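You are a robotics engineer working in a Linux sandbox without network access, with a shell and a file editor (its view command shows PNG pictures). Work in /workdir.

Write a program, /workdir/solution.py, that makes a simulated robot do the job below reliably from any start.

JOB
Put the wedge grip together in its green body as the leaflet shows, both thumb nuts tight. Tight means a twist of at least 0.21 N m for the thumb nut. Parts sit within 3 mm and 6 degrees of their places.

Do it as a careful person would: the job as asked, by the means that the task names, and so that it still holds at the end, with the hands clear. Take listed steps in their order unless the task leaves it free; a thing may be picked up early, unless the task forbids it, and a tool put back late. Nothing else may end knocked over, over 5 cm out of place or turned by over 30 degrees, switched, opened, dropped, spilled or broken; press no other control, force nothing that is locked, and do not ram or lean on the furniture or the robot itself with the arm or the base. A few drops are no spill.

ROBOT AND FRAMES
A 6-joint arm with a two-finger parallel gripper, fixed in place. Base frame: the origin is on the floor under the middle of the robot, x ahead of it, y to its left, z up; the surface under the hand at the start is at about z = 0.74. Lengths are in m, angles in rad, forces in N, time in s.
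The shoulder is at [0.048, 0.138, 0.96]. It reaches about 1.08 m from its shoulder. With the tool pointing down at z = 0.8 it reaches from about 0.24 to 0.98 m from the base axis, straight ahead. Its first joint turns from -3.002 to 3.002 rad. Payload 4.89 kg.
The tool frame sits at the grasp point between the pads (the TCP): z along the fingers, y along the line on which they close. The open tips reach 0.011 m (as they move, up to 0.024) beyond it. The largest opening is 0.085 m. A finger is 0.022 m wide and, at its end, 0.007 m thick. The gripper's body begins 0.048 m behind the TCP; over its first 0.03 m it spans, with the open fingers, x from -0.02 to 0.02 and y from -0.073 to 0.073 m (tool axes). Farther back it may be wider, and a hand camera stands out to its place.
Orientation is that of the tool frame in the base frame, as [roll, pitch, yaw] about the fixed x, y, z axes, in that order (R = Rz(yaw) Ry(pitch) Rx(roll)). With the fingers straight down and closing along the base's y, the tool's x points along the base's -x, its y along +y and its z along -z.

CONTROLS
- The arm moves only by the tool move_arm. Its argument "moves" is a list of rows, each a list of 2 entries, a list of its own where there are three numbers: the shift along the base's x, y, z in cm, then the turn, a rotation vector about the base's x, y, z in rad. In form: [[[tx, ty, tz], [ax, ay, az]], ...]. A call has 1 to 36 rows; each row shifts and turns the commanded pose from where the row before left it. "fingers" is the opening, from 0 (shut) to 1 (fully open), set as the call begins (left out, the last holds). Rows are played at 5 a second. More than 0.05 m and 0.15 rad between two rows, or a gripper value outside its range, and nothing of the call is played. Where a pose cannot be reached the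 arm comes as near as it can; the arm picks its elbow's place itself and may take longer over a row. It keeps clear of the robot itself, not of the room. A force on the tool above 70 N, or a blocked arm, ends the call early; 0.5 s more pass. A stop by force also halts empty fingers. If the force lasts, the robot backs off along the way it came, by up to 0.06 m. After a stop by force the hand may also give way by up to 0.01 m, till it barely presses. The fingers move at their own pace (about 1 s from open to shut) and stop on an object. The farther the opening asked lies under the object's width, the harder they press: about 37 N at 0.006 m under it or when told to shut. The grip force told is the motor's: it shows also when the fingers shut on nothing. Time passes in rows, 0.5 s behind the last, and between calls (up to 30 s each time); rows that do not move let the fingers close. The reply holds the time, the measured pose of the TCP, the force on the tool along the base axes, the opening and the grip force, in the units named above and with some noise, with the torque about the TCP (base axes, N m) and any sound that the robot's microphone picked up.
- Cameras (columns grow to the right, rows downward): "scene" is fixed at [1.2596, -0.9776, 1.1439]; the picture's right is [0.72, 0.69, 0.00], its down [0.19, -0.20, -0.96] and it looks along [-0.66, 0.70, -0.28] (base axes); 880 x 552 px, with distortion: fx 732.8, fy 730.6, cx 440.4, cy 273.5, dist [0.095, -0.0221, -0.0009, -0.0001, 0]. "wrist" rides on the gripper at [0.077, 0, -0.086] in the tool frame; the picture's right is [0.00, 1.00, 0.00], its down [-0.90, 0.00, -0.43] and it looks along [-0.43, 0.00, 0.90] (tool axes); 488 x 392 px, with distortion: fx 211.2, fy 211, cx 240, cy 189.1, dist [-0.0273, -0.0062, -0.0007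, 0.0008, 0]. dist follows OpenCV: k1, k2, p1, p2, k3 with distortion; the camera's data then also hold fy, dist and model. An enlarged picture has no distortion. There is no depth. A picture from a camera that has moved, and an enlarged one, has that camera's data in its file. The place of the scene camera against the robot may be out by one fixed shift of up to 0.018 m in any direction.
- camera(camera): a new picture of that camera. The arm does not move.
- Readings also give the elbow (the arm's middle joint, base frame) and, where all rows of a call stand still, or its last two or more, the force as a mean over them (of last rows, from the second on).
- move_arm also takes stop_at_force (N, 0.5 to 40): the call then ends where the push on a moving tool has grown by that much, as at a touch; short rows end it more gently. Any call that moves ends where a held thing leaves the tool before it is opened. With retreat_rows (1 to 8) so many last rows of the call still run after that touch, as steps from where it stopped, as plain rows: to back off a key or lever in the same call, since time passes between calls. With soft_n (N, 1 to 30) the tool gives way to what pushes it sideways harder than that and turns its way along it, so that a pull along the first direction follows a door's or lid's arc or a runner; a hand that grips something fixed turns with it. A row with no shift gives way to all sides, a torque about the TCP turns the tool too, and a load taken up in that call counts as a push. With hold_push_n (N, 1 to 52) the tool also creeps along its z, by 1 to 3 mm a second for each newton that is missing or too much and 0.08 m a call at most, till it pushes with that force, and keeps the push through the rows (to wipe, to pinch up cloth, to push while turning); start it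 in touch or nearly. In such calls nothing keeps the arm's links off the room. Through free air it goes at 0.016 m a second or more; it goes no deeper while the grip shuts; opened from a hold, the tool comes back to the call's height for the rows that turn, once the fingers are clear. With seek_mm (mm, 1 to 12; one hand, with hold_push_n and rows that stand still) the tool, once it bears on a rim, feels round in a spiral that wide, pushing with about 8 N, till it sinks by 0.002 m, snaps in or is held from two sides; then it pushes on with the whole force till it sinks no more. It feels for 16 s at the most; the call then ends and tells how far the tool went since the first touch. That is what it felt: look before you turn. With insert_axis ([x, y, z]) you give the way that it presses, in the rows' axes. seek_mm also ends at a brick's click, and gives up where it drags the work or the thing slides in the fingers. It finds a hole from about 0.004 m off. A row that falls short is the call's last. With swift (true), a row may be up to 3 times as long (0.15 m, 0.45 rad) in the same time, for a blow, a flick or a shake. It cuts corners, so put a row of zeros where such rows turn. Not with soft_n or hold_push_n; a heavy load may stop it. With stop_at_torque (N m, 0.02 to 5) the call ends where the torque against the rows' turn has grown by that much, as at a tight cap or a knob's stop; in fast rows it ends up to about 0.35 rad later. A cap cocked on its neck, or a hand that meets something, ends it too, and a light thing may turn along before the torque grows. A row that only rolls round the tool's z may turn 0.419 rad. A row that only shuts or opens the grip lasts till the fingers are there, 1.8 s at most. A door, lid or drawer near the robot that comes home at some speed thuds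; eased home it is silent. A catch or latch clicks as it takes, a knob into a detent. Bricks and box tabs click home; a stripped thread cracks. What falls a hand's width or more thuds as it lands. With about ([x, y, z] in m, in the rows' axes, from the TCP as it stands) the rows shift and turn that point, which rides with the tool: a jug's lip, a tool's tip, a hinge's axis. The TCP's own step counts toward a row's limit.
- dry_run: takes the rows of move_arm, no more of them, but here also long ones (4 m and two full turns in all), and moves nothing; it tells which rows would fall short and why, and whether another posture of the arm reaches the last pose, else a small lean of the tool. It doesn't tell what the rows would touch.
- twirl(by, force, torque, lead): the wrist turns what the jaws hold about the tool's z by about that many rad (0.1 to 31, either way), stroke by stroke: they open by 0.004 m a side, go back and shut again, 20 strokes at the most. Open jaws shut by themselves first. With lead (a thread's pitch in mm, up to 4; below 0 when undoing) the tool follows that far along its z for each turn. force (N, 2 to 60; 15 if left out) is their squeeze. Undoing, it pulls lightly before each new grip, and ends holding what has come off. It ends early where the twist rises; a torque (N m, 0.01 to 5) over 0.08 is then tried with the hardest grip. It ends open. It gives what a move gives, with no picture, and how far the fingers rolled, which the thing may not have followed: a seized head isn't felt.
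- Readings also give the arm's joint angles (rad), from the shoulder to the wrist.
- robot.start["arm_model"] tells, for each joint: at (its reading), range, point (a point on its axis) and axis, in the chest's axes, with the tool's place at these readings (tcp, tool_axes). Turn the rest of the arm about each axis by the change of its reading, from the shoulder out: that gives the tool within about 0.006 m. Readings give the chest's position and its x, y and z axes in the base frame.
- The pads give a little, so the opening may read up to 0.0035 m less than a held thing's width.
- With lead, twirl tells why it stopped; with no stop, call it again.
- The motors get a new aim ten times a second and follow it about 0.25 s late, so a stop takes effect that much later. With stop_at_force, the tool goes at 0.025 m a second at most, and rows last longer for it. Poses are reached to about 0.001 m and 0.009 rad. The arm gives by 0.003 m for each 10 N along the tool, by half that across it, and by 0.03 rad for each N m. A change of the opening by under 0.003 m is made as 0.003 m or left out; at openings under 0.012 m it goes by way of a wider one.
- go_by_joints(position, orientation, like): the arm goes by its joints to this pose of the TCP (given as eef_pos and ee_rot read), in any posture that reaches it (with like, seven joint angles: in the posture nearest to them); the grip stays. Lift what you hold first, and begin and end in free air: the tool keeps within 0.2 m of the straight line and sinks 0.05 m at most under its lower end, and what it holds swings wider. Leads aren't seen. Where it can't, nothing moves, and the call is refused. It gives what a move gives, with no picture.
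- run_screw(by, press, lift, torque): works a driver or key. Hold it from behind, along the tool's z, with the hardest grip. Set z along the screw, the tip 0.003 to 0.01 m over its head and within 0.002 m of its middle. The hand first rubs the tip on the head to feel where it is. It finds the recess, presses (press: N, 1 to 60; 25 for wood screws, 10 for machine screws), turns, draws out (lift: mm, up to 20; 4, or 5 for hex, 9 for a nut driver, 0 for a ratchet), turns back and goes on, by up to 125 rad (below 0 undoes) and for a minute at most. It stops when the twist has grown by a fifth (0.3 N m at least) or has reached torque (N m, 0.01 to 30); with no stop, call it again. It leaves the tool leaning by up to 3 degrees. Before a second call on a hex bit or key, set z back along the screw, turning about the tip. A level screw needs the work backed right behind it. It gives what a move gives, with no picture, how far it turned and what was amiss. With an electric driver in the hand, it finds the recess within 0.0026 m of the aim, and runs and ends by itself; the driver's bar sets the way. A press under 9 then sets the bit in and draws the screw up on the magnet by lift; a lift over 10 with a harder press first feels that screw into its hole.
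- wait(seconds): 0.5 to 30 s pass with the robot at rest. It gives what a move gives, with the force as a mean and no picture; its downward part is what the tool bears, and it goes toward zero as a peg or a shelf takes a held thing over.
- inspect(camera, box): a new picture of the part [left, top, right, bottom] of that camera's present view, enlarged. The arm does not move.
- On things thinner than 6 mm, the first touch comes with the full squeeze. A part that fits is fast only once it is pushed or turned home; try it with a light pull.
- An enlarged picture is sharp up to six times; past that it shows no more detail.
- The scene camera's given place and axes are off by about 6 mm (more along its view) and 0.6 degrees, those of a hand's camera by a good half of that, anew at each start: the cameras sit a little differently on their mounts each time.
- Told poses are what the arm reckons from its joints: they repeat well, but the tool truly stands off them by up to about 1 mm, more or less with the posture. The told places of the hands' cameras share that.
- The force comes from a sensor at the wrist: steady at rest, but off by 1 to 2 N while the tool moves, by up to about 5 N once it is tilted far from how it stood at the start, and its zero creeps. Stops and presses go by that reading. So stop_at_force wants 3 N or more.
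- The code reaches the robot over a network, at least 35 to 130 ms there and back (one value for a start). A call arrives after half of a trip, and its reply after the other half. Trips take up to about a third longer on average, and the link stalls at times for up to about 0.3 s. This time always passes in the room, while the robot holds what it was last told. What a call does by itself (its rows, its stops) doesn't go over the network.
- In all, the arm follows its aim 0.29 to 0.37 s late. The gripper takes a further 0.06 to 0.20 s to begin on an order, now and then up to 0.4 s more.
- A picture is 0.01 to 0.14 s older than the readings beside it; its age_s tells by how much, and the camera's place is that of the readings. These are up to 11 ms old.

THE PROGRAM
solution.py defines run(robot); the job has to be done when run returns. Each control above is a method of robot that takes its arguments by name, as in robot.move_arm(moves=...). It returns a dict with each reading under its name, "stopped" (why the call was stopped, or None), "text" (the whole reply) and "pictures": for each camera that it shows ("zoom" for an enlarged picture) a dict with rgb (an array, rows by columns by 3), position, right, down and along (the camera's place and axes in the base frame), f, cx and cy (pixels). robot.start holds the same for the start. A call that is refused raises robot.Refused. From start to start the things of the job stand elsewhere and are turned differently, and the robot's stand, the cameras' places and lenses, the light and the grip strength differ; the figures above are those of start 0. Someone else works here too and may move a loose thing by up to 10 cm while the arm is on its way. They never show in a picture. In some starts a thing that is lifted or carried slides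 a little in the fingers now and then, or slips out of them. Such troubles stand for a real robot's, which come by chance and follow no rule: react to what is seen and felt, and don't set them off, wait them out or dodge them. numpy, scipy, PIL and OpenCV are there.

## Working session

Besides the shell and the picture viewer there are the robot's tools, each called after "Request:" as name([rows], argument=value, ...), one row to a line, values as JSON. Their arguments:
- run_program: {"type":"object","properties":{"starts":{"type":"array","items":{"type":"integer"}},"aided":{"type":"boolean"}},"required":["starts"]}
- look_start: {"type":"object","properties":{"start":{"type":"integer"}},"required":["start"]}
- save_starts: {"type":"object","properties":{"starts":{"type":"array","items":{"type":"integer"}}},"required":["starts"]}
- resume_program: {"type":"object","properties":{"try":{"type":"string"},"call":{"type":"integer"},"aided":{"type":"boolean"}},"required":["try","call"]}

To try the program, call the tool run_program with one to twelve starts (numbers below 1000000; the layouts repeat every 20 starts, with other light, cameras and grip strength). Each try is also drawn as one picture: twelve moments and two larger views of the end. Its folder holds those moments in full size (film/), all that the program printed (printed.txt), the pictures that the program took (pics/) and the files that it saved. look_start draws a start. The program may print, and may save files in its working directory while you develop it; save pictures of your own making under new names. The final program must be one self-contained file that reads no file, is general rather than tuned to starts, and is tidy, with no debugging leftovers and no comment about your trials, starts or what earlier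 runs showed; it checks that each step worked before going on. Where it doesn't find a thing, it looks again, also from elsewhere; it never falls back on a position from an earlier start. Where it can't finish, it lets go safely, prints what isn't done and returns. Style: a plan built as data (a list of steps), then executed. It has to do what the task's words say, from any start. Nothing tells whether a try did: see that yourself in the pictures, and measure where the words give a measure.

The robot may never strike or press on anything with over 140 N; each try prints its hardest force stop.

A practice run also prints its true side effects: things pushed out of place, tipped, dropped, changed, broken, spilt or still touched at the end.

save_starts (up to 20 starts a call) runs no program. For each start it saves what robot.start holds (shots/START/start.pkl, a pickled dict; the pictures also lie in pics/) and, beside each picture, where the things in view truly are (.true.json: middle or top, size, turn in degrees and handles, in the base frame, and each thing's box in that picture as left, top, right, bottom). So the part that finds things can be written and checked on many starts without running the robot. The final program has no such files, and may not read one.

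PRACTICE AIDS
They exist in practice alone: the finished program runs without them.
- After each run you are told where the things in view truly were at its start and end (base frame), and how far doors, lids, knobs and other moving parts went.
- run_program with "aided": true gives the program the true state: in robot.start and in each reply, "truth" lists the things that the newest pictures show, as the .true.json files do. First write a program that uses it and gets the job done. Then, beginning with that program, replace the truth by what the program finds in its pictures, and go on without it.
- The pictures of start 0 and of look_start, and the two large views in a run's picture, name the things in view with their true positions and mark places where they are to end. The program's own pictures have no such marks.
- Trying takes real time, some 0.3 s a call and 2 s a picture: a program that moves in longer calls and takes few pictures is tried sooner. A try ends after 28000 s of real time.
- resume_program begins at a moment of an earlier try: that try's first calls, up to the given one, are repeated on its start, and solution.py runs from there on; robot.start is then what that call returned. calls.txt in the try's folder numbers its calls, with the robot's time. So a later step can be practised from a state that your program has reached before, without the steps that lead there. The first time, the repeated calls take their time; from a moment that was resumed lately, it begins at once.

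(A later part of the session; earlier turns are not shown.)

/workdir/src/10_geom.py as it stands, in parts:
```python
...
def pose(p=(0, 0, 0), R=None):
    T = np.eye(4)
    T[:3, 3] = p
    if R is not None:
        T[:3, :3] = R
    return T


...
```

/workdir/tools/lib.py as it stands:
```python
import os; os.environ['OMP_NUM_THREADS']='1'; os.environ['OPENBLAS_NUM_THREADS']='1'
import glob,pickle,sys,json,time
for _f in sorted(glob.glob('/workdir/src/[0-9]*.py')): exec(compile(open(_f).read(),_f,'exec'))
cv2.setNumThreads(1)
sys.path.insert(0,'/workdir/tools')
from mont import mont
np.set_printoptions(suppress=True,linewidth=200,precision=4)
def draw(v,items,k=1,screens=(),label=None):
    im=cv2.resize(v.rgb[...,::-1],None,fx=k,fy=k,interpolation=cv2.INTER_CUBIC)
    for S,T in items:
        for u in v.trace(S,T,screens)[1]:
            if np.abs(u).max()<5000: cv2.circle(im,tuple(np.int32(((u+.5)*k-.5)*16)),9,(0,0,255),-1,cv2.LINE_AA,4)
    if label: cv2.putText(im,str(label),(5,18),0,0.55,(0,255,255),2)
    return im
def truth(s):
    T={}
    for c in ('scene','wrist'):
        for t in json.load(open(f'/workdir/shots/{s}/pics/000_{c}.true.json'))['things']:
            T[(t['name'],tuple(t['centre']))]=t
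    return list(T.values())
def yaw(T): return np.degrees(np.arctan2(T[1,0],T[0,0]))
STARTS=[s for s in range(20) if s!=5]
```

```bash
cd /workdir; cat solution.py; cat tools/mont.py tools/showlog.py tools/summ.py; cat shots/0/pics/000_scene.true.json | head -c 5000; python -c "
import pickle
d=pickle.load(open('shots/0/start.pkl','rb'))
for k,v in d.items():
    if k!='pictures': print(k, repr(v)[:1500])
for k,v in d['pictures'].items(): print(k,{a:(b if a!='rgb' else b.shape) for a,b in v.items()})
"
```

```text
import pickle, time, numpy as np
from scipy.spatial.transform import Rotation as Ro
CAMP=np.array([0.077,0,-0.086]); CAMA=np.array([-0.4315,0,0.9022])
def down(yaw):
    return Ro.from_euler('xyz',[np.pi,0,yaw]).as_matrix()
def rv(v): return Ro.from_rotvec(v).as_matrix()
class A:
    def __init__(s,robot):
        s.r=robot; s.last=robot.start; s.log=[]
        s.p=np.array(s.last['eef_pos']); s.R=Ro.from_euler('xyz',s.last['ee_rot']).as_matrix()
    def go(s,p,R,**k):
        p=np.array(p,float); d=p-s.p; w=Ro.from_matrix(R@s.R.T).as_rotvec()
        n=int(max(1,np.ceil(np.linalg.norm(d)/0.045),np.ceil(np.linalg.norm(w)/0.14)))
        s.last=s.r.move_arm(moves=[[list(d/n*100),list(w/n)]]*n,**k)
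        s.p,s.R=p,R
        e=np.array(s.last['eef_pos'])-p
        if np.linalg.norm(e)>0.004:
            print('SHORT',p,e,s.last['stopped']); s.p=np.array(s.last['eef_pos']); s.R=Ro.from_euler('xyz',s.last['ee_rot']).as_matrix()
    def view(s,P,dist,yaw,lean):
        """camera at dist from P, ray leaning by lean (rad) from vertical, camera on the tool's +x side"""
        R=down(yaw); 
        d=R@np.array([-np.sin(lean),0,np.cos(lean)])
        s.go(np.array(P)-d*dist-R@CAMP,R)
    def zoom(s,items,tag):
        wt=s.r.wait(seconds=0.5)
        c=s.r.camera(camera='wrist'); pic=c['pictures']['wrist']
        s.log.append(dict(tag=tag+'_full',pic=pic,pos=wt['eef_pos'],rot=wt['ee_rot'],q=wt['joint angles']))
        for P,half in items:
            v=np.array(P)-pic['position']; z=v@pic['along']
            u=pic['cx']+pic['f']*(v@pic['right'])/z; w=pic['cy']+pic['f']*(v@pic['down'])/z
            h=max(33,half*pic['f']/z)
            box=[int(u-h*1.245),int(w-h),int(u+h*1.245),int(w+h)]
            box=[max(0,box[0]),max(0,box[1]),min(488,box[2]),min(392,box[3])]
            r=s.r.inspect(camera='wrist',box=box)
            s.log.append(dict(tag=tag,pic=r['pictures']['zoom'],box=box,pos=wt['eef_pos'],rot=wt['ee_rot'],q=wt['joint angles']))
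def run(robot):
    a=A(robot)
    def rep(tag,r): print(tag,r['stopped'],r['time'],r['eef_pos'],r['ee_rot'],r['ft_force'],r['wrist_torque'],r['gripper_width'],r['grip_force'])
    def scene(P,half,tag):
        pic=robot.start['pictures']['scene']
        v=np.array(P)-pic['position']; z=v@pic['along']
        u=pic['cx']+pic['f']*(v@pic['right'])/z; w=pic['cy']+pic['f']*(v@pic['down'])/z
        h=half*pic['f']/z
        r=robot.inspect(camera='scene',box=[max(0,int(u-h*1.6)),max(0,int(w-h)),min(880,int(u+h*1.6)),min(552,int(w+h))])
        a.log.append(dict(tag=tag,pic=r['pictures']['zoom'],pos=a.last['eef_pos'],rot=a.last['ee_rot'],w=a.last['gripper_width']))
    a.go([0.72,-0.1,1.0],down(np.pi))
    a.go([0.76,-0.3,0.86],down(np.pi))
    Z=[[0,0,0],[0,0,0]]
    for yaw in (np.pi*0.75,):
        a.go([0.76,-0.3,0.82],down(yaw))
        for f in (1.0,0.5,0.1):
            a.last=robot.move_arm(moves=[Z]*5,fingers=f); rep('fing',a.last)
            scene(a.p+[0,0,0.05],0.10,'grip')
            a.zoom([(a.p,0.06)],'fingers')
    a.go([0.76,-0.3,0.82],down(np.pi*1.25))
    scene(a.p+[0,0,0.06],0.12,'grip')
    a.go([0.76,-0.3,0.80],down(np.pi))
    # small moves
    for d in (0.02,0.02,0.02,-0.02,-0.02,-0.02,0.05,-0.05,0.1,-0.1):
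        r=robot.move_arm(moves=[[[d,d,0],[0,0,d/10]],Z]); rep('small %s'%d,r)
    rep('wait',robot.wait(seconds=2))
    # touches
    for f in (1.0,0.5,0.25,0.0):
        robot.move_arm(moves=[Z]*6,fingers=f)
        r=robot.move_arm(moves=[[[0,0,-0.2],[0,0,0]]]*30,stop_at_force=4); rep('touch %s'%f,r)
        rep('wait',robot.wait(seconds=0.5))
        for k in range(3):
            r=robot.move_arm(moves=[[[0,0,-0.05],[0,0,0]],Z,Z]); rep('  press',r)
        r=robot.move_arm(moves=[[[0,0,(0.80-r['eef_pos'][2])*100/2],[0,0,0]]]*2); rep('up',r)
    print(r['text'])
    pickle.dump(a.log,open('log.pkl','wb'))
import sys,cv2,numpy as np
def mont(ims,cols,w=None):
    if w: ims=[cv2.resize(i,(w,int(i.shape[0]*w/i.shape[1])),interpolation=cv2.INTER_AREA if w<i.shape[1] else cv2.INTER_CUBIC) for i in ims]
    H=max(i.shape[0] for i in ims);W=max(i.shape[1] for i in ims)
    rows=(len(ims)+cols-1)//cols
    out=np.zeros((rows*H,cols*W,3),np.uint8)
    for k,i in enumerate(ims):
        out[k//cols*H:k//cols*H+i.shape[0],k%cols*W:k%cols*W+i.shape[1]]=i
    return out
if __name__=='__main__':
    out,cols,w=sys.argv[1],int(sys.argv[2]),int(sys.argv[3])
    ims=[]
    for f in sys.argv[4:]:
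        i=cv2.imread(f); cv2.putText(i,'/'.join(f.split('/')[-3::2]),(5,18),0,0.6,(0,255,255),2); ims.append(i)
    cv2.imwrite(out,mont(ims,cols,w))
import sys,pickle,cv2,numpy as np
sys.path.insert(0,'tools')
from mont import mont
L=pickle.load(open(sys.argv[1],'rb'))
if len(sys.argv)==2:
    print([(i,l['tag']) for i,l in enumerate(L) if 'full' not in l['tag']])
else:
    ims=[]
    for i in sys.argv[4:]:
        im=cv2.cvtColor(L[int(i)]['pic']['rgb'],cv2.COLOR_RGB2BGR).copy(); cv2.putText(im,i,(5,18),0,0.6,(0,255,255),2); ims.append(im)
    cv2.imwrite('view/a.png',mont(ims,int(sys.argv[2]),int(sys.argv[3])))
import json,glob,pickle,numpy as np
for s in range(20):
    try: d=pickle.load(open(f'shots/{s}/start.pkl','rb'))
    except Exception as e: continue
    print('== start',s,d['eef_pos'],d['ee_rot'],'chest',d['chest position'],'scene',d['pictures']['scene']['position'],d['pictures']['scene']['along'],d['pictures']['scene']['f'],d['pictures']['wrist']['f'], d['pictures']['scene']['rgb'].shape, d['pictures']['wrist']['rgb'].shape)
    T={}
    for c in ('scene','wrist'):
        for t in json.load(open(f'shots/{s}/pics/000_{c}.true.json'))['things']:
            T[(t['name'],tuple(t['centre']))]=t
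    for k,t in T.items():
        print('   ',t['name'],t['centre'],t.get('size'),t.get('yaw'),t.get('tilt'))
{"time_s": 0.0, "things": [{"name": "pusher block", "centre": [0.538, -0.658, 0.757], "size": [0.106, 0.021, 0.034], "yaw": 17.0, "tilt": 0, "foot_top_z": [0.74, 0.774], "box": [111, 401, 205, 459]}, {"name": "jaw carrier", "centre": [0.588, -0.563, 0.765], "size": [0.038, 0.06, 0.034], "yaw": -89.0, "tilt": 180, "foot_top_z": [0.748, 0.782], "box": [231, 381, 293, 431]}, {"name": "toothed jaw", "centre": [0.765, -0.528, 0.759], "size": [0.016, 0.04, 0.039], "yaw": 28.0, "tilt": 0, "foot_top_z": [0.74, 0.779], "box": [378, 428, 404, 484]}, {"name": "jaw carrier", "centre": [0.49, -0.193, 0.757], "size": [0.038, 0.06, 0.034], "yaw": -106.0, "tilt": 0, "foot_top_z": [0.74, 0.774], "box": [419, 301, 450, 324]}, {"name": "toothed jaw", "centre": [0.411, -0.489, 0.759], "size": [0.016, 0.04, 0.039], "yaw": 159.0, "tilt": 0, "foot_top_z": [0.74, 0.779], "box": [218, 337, 252, 371]}, {"name": "guide pin", "centre": [0.5, -0.055, 0.773], "size": [0.01, 0.01, 0.05], "yaw": 90.0, "tilt": 0, "foot_top_z": [0.748, 0.798], "box": [488, 277, 494, 295]}, {"name": "keeper plate", "centre": [0.672, -0.045, 0.76], "size": [0.07, 0.044, 0.005], "yaw": -90.0, "tilt": 0, "foot_top_z": [0.758, 0.763], "box": [556, 311, 606, 332]}, {"name": "guide pin", "centre": [0.5, 0.005, 0.773], "size": [0.01, 0.01, 0.05], "yaw": 90.0, "tilt": 0, "foot_top_z": [0.748, 0.798], "box": [510, 270, 516, 288]}, {"name": "keeper plate", "centre": [0.598, -0.045, 0.76], "size": [0.07, 0.044, 0.005], "yaw": 90.0, "tilt": 0, "foot_top_z": [0.758, 0.763], "box": [517, 301, 566, 319]}, {"name": "thumb nut", "centre": [0.66, 0.065, 0.758], "size": [0.03, 0.03, 0.021], "yaw": 90.0, "tilt": 0, "foot_top_z": [0.748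, 0.769], "box": [602, 296, 621, 313]}, {"name": "thumb nut", "centre": [0.596, 0.082, 0.758], "size": [0.03, 0.03, 0.021], "yaw": 50.0, "tilt": 0, "foot_top_z": [0.748, 0.769], "box": [575, 286, 593, 303]}, {"name": "blue t-shirt", "centre": [0.539, 0.233, 0.79], "corners": [[0.438, 0.139, 0.759], [0.634, 0.154, 0.749], [0.656, 0.279, 0.756], [0.453, 0.321, 0.815]], "top_z": 0.886, "own_corners": [[0.497, 0.137, 0.746], [0.515, 0.168, 0.745], [0.579, 0.137, 0.774], [0.565, 0.138, 0.748]], "lies_open": 0.12, "neck": [0.56, 0.289, 0.825], "box": [552, 204, 657, 264]}, {"name": "laundry tub", "centre": [0.545, 0.238, 0.78], "size": [0.21, 0.29, 0.08], "yaw": 90.0, "tilt": 0, "foot_top_z": [0.74, 0.82], "box": [515, 227, 705, 308]}, {"name": "pin board", "centre": [0.59, 0.005, 0.754], "size": [0.19, 0.24, 0.028], "yaw": 90.0, "tilt": 0, "foot_top_z": [0.74, 0.768], "box": [464, 285, 649, 347]}]}stopped None
text 'time: 0.0\neef_pos: [0.5324, 0.1747, 1.074]\nee_rot: [3.142, 0.0, -3.141]\nft_force: [0.0, 0.0, 0.0]\nwrist_torque: [0.0, 0.0, 0.0]\ngripper_width: 0.0853\ngrip_force: 0.0\njoint angles: [0.086, -0.002, 0.0, 1.749, 1.747, 1.571, 0.086]\nelbow: [0.0591, 0.007, 1.3849]\nchest position: [-0.0002, -0.0, 0.96]\nchest axes: [[1.0, -0.0004, 0.0], [0.0004, 1.0, 0.0], [0.0, 0.0, 1.0]]'
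time 0.0
eef_pos [0.5324, 0.1747, 1.074]
ee_rot [3.142, 0.0, -3.141]
ft_force [0.0, 0.0, 0.0]
wrist_torque [0.0, 0.0, 0.0]
gripper_width 0.0853
grip_force 0.0
joint angles [0.086, -0.002, 0.0, 1.749, 1.747, 1.571, 0.086]
elbow [0.0591, 0.007, 1.3849]
chest position [-0.0002, -0.0, 0.96]
chest axes [[1.0, -0.0004, 0.0], [0.0004, 1.0, 0.0], [0.0, 0.0, 1.0]]
arm_model {'at': [0.08517, -0.00087, 0.0, 1.74812, 1.74707, 1.5708, 0.08517], 'range': [[-2.96706, 2.96706], [-1.65806, 1.95477], [0.0, 0.0], [0.03491, 2.86234], [-1.15192, 4.76475], [-2.96706, 2.96706], [-3.05433, 3.05433]], 'point': [[0.06, 0.0, 0.0], [0.0483, 0.1375, 0.0], [0.0483, 0.1375, 0.0], [0.059, 0.0069, 0.425], [0.4435, 0.0397, 0.3562], [0.4327, 0.1663, 0.3562], [0.5324, 0.1748, 0.2562]], 'axis': [[0.0, 0.0, 1.0], [-0.085, 0.9964, 0.0], [0.0, 0.0, 0.0], [-0.085, 0.9964, 0.0], [0.085, -0.9964, 0.0], [-0.9964, -0.085, 0.0002], [-0.0002, 0.0, -1.0]], 'slides': [False, False, False, False, False, False, False], 'tcp': [0.5323, 0.1748, 0.1141], 'tool_axes': [[-1.0, 0.0001, 0.0002], [0.0001, 1.0, 0.0], [-0.0002, 0.0, -1.0]]}
scene {'position': array([ 1.2596, -0.9776,  1.1439]), 'right': array([0.7243, 0.6895, 0.    ]), 'down': array([ 0.1922, -0.2019, -0.9604]), 'along': array([-0.6622,  0.6956, -0.2787]), 'f': 732.8, 'cx': 440.4, 'cy': 273.5, 'fy': 730.6, 'dist': array([ 0.095 , -0.0221, -0.0009, -0.0001,  0.    ]), 'model': 'radial', 'age_s': 0.057, 'rgb': (552, 880, 3)}
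wrist {'position': array([0.4557, 0.1746, 1.1606]), 'right': array([1.0e-04, 1.0e+00, 1.6e-03]), 'down': array([ 9.022e-01, -9.000e-04,  4.315e-01]), 'along': array([ 0.4315,  0.0014, -0.9022]), 'f': 211.2, 'cx': 240.0, 'cy': 189.1, 'fy': 211.0, 'dist': array([-0.0273, -0.0062, -0.0007,  0.0008,  0.    ]), 'model': 'radial', 'age_s': 0.025, 'rgb': (392, 488, 3)}
```

View /workdir/start0/pics/000_scene.png

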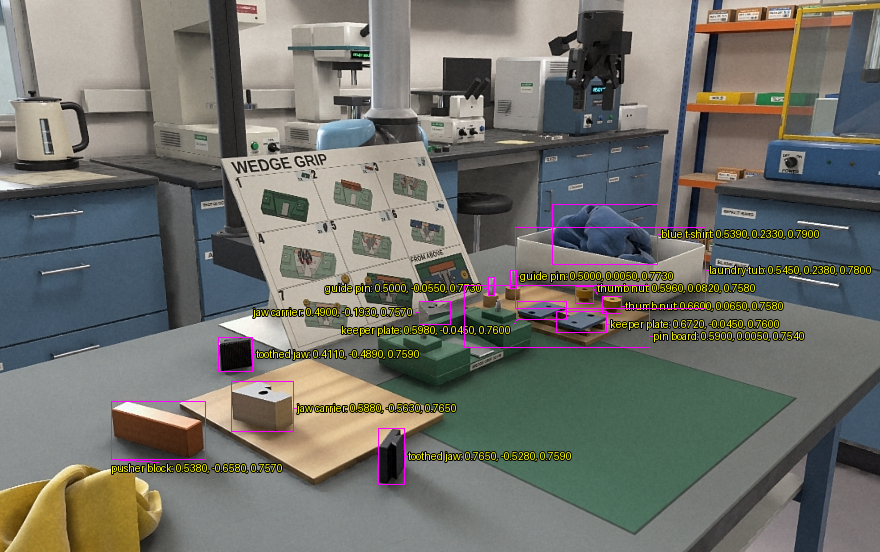

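View /workdir/start0/pics/000_wrist.png

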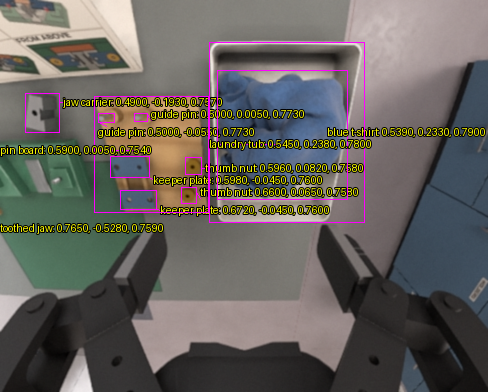

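```bash
cd /workdir; cat > tools/summ2.py <<'E'
exec(open('tools/lib.py').read())
for s in STARTS:
    d=pickle.load(open(f'shots/{s}/start.pkl','rb'))
    tr=truth(s)
    b=[t for t in tr if t['name']=='grip body']
    print('==',s,'eef',d['eef_pos'],d['ee_rot'][2],'chest',d['chest position'],'scene',d['pictures']['scene']['position'], 'body',(b[0]['centre'][:2],b[0]['yaw']) if b else None)
    if b:
        Ti=inv(pose([*b[0]['centre'][:2],0.74],rot(EZ*np.radians(b[0]['yaw']))))
    out=[]
    for t in tr:
        if t['name'] in('pusher block','jaw carrier','toothed jaw','wedge grip leaflet'):
            c=np.array(t['centre']); r=np.hypot(c[0]-.06,c[1])
            out.append(f"{t['name'].split()[-1][:4]}({c[0]:.2f},{c[1]:.2f},{c[2]:.3f}) r{r:.2f} y{t['yaw']:.0f} t{t['tilt']}")
    print('    ','; '.join(out))
E
python tools/summ2.py; python tools/mont.py view/a.png 3 640 $(for s in 2 3 4 6 8 10 11 15 16; do echo shots/$s/pics/000_scene.png; done)
```

```text
== 0 eef [0.5324, 0.1747, 1.074] -3.141 chest [-0.0002, -0.0, 0.96] scene [ 1.2596 -0.9776  1.1439] body None
     bloc(0.54,-0.66,0.757) r0.81 y17 t0; carr(0.59,-0.56,0.765) r0.77 y-89 t180; jaw(0.77,-0.53,0.759) r0.88 y28 t0; carr(0.49,-0.19,0.757) r0.47 y-106 t0; jaw(0.41,-0.49,0.759) r0.60 y159 t0
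== 1 eef [0.3241, 0.4604, 1.0773] 3.142 chest [0.0002, -0.0, 0.9601] scene [1.5749 0.1103 1.124 ] body None
     bloc(0.77,-0.04,0.757) r0.72 y-31 t0; carr(0.89,0.09,0.765) r0.83 y-38 t180; jaw(0.87,0.02,0.767) r0.81 y-162 t0; carr(0.90,0.24,0.765) r0.87 y-8 t0; jaw(0.82,0.05,0.767) r0.76 y-99 t0; leaf(0.47,0.14,0.873) r0.43 y136 t0
== 2 eef [0.6284, -0.0252, 1.0677] 3.142 chest [-0.0001, -0.0001, 0.9599] scene [ 1.2644 -0.7739  1.0832] body ([0.599, -0.15], 90.0)
     bloc(0.52,-0.29,0.750) r0.54 y-176 t90; carr(0.58,-0.46,0.765) r0.69 y-90 t180; jaw(0.40,-0.39,0.759) r0.52 y98 t0; carr(0.68,-0.39,0.765) r0.73 y-74 t0; jaw(0.61,-0.58,0.759) r0.80 y103 t0; leaf(0.33,-0.12,0.873) r0.30 y92 t0
== 3 eef [0.5059, 0.141, 1.0896] -3.141 chest [0.0, -0.0001, 0.9598] scene [0.2822 1.0639 1.259 ] body ([0.565, 0.353], 135.0)
     bloc(0.69,0.20,0.765) r0.66 y124 t0; carr(0.79,0.12,0.765) r0.74 y-56 t180; jaw(0.58,0.21,0.759) r0.56 y-139 t0; carr(0.94,0.17,0.759) r0.90 y47 t16; jaw(0.80,0.22,0.767) r0.77 y-75 t0; leaf(0.37,0.17,0.873) r0.35 y134 t0
== 4 eef [0.4873, 0.2581, 1.0038] 3.142 chest [-0.0, -0.0, 0.96] scene [1.399  0.0363 1.2583] body ([0.636, 0.353], 135.0)
     bloc(0.62,0.22,0.757) r0.60 y116 t0; carr(0.84,0.12,0.765) r0.79 y-45 t180; jaw(0.87,0.03,0.759) r0.81 y26 t0; carr(0.86,0.24,0.765) r0.83 y108 t0; jaw(0.61,-0.04,0.759) r0.55 y53 t0; leaf(0.44,0.17,0.873) r0.42 y133 t0
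== 6 eef [0.6158, -0.1048, 1.0026] 3.142 chest [0.0003, 0.0001, 0.9599] scene [ 0.8417 -1.1018  1.2138] body ([0.599, -0.25], 90.0)
     bloc(0.35,-0.55,0.757) r0.62 y85 t0; carr(0.57,-0.58,0.765) r0.77 y-92 t180; jaw(0.53,-0.47,0.767) r0.66 y154 t0; carr(0.73,-0.51,0.762) r0.84 y-17 t11; jaw(0.74,-0.64,0.759) r0.93 y134 t0; leaf(0.34,-0.27,0.873) r0.39 y89 t0
== 7 eef [0.5703, 0.0752, 1.0213] 3.14 chest [0.0001, -0.0001, 0.96] scene [1.0393 0.6005 1.2696] body ([0.599, -0.1], 90.0)
     bloc(0.48,-0.30,0.765) r0.52 y75 t0; carr(0.56,-0.41,0.765) r0.65 y-93 t180; jaw(0.76,-0.32,0.759) r0.77 y83 t0; carr(0.65,-0.33,0.765) r0.68 y-32 t0; jaw(0.63,-0.50,0.759) r0.76 y129 t0; leaf(0.36,-0.14,0.873) r0.33 y88 t0
== 8 eef [0.6204, -0.0507, 1.068] -3.14 chest [-0.0001, 0.0001, 0.9599] scene [ 1.0243 -1.4081  1.2901] body ([0.599, -0.2], 90.0)
     bloc(0.67,-0.59,0.762) r0.84 y115 t5; carr(0.58,-0.51,0.765) r0.73 y-90 t180; jaw(0.57,-0.33,0.748) r0.61 y-97 t90; carr(0.51,-0.64,0.757) r0.78 y-111 t0; jaw(0.45,-0.36,0.748) r0.53 y111 t90; leaf(0.33,-0.20,0.873) r0.33 y89 t0
== 9 eef [0.6142, 0.0158, 1.0111] -3.141 chest [-0.0002, 0.0, 0.9598] scene [ 1.4872 -0.0247  1.1204] body None
     bloc(0.75,0.22,0.765) r0.72 y-107 t0; carr(0.88,0.15,0.765) r0.83 y-45 t180; jaw(0.92,0.28,0.767) r0.91 y-162 t0; carr(0.94,0.05,0.757) r0.88 y-166 t0; jaw(0.80,0.12,0.767) r0.75 y71 t0; leaf(0.48,0.21,0.873) r0.47 y133 t0
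== 10 eef [0.2271, 0.4997, 1.0946] 3.14 chest [0.0, -0.0001, 0.9599] scene [1.5812 0.0271 1.1707] body None
     bloc(0.68,0.15,0.750) r0.64 y39 t90; carr(0.84,0.05,0.765) r0.78 y-45 t180; jaw(0.89,0.21,0.765) r0.86 y140 t18; carr(0.92,-0.02,0.757) r0.86 y-6 t0; jaw(0.96,0.19,0.759) r0.92 y-130 t0
== 11 eef [0.3088, 0.4919, 1.0757] -3.141 chest [-0.0002, -0.0001, 0.9599] scene [1.5697 0.2201 1.1439] body None
     bloc(0.79,0.15,0.765) r0.75 y147 t0; carr(0.89,0.19,0.765) r0.85 y-33 t180; jaw(1.01,0.32,0.748) r1.00 y60 t90; carr(0.74,0.06,0.757) r0.68 y63 t0; jaw(0.72,0.26,0.748) r0.71 y-5 t90; leaf(0.43,0.27,0.873) r0.46 y131 t0
== 12 eef [0.5194, 0.267, 1.008] -3.141 chest [0.0002, 0.0, 0.9599] scene [0.5925 1.5668 1.2865] body ([0.565, 0.353], 135.0)
     bloc(0.63,0.11,0.765) r0.58 y-35 t0; carr(0.77,0.12,0.765) r0.72 y-45 t180; jaw(0.85,0.29,0.759) r0.84 y77 t0; carr(0.81,0.21,0.765) r0.77 y93 t0; jaw(0.94,0.18,0.759) r0.89 y10 t0; leaf(0.37,0.17,0.873) r0.36 y136 t0
== 13 eef [0.5337, 0.0313, 1.057] 3.142 chest [0.0001, 0.0002, 0.9599] scene [1.4705 0.3954 1.1684] body None
     bloc(0.87,0.23,0.765) r0.84 y-22 t0; carr(0.81,0.15,0.765) r0.76 y-45 t180; jaw(0.59,-0.02,0.759) r0.53 y179 t0; carr(0.72,0.23,0.765) r0.70 y135 t0; jaw(0.82,0.04,0.759) r0.76 y-2 t0; leaf(0.42,0.20,0.873) r0.41 y135 t0
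== 14 eef [0.5749, -0.0319, 1.0567] 3.141 chest [0.0001, -0.0002, 0.96] scene [1.4569 0.1572 1.2452] body None
     bloc(0.71,0.13,0.765) r0.66 y141 t0; carr(0.84,0.12,0.765) r0.79 y-45 t180; jaw(0.61,0.20,0.759) r0.59 y-49 t0; carr(0.94,0.07,0.757) r0.89 y112 t0; jaw(0.79,0.07,0.767) r0.73 y90 t0; leaf(0.45,0.15,0.873) r0.42 y134 t0
== 15 eef [0.5276, -0.0524, 1.0479] -3.14 chest [-0.0001, 0.0002, 0.9601] scene [0.4799 1.0749 1.1927] body None
     bloc(0.92,0.01,0.757) r0.86 y85 t0; carr(0.92,0.13,0.765) r0.87 y-48 t180; jaw(0.92,0.26,0.767) r0.90 y166 t0; carr(1.00,0.20,0.765) r0.96 y-108 t0; jaw(0.78,-0.04,0.759) r0.72 y-4 t0; leaf(0.51,0.17,0.873) r0.48 y134 t0
== 16 eef [0.1871, 0.4408, 1.0868] 3.142 chest [0.0, 0.0002, 0.9599] scene [1.6411 0.1513 1.2856] body None
     bloc(0.69,0.20,0.757) r0.66 y127 t0; carr(0.93,0.11,0.765) r0.87 y-41 t180; jaw(1.00,0.03,0.759) r0.94 y-72 t0; carr(1.03,0.16,0.763) r0.98 y-139 t11; jaw(0.90,0.03,0.767) r0.84 y-126 t0
== 17 eef [0.5686, 0.2086, 1.0088] 3.142 chest [0.0, -0.0, 0.9601] scene [0.4427 1.2419 1.1667] body ([0.565, 0.424], 135.0)
     bloc(0.70,0.11,0.763) r0.65 y-174 t9; carr(0.81,0.19,0.765) r0.77 y-36 t180; jaw(0.85,0.12,0.748) r0.80 y92 t90; carr(0.86,0.25,0.765) r0.83 y60 t0; jaw(0.64,0.24,0.765) r0.63 y-121 t18; leaf(0.39,0.24,0.873) r0.41 y135 t0
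== 18 eef [0.3268, 0.4915, 1.0664] 3.141 chest [-0.0, -0.0002, 0.96] scene [0.6069 1.161  1.1482] body ([0.601, 0.318], 135.0)
     bloc(0.71,0.16,0.765) r0.67 y5 t0; carr(0.84,0.07,0.765) r0.79 y-55 t180; jaw(0.79,0.03,0.767) r0.73 y-68 t0; carr(0.64,-0.07,0.757) r0.58 y-14 t0; jaw(0.93,0.10,0.767) r0.87 y4 t0; leaf(0.40,0.13,0.873) r0.37 y134 t0
== 19 eef [0.5379, 0.1714, 1.0034] -3.14 chest [-0.0001, 0.0, 0.96] scene [1.0438 0.588  1.1654] body ([0.599, -0.15], 90.0)
     bloc(0.39,-0.50,0.757) r0.60 y121 t0; carr(0.60,-0.48,0.765) r0.72 y-111 t180; jaw(0.47,-0.24,0.759) r0.48 y165 t0; carr(0.75,-0.54,0.762) r0.87 y-144 t9; jaw(0.71,-0.46,0.767) r0.80 y144 t0
```

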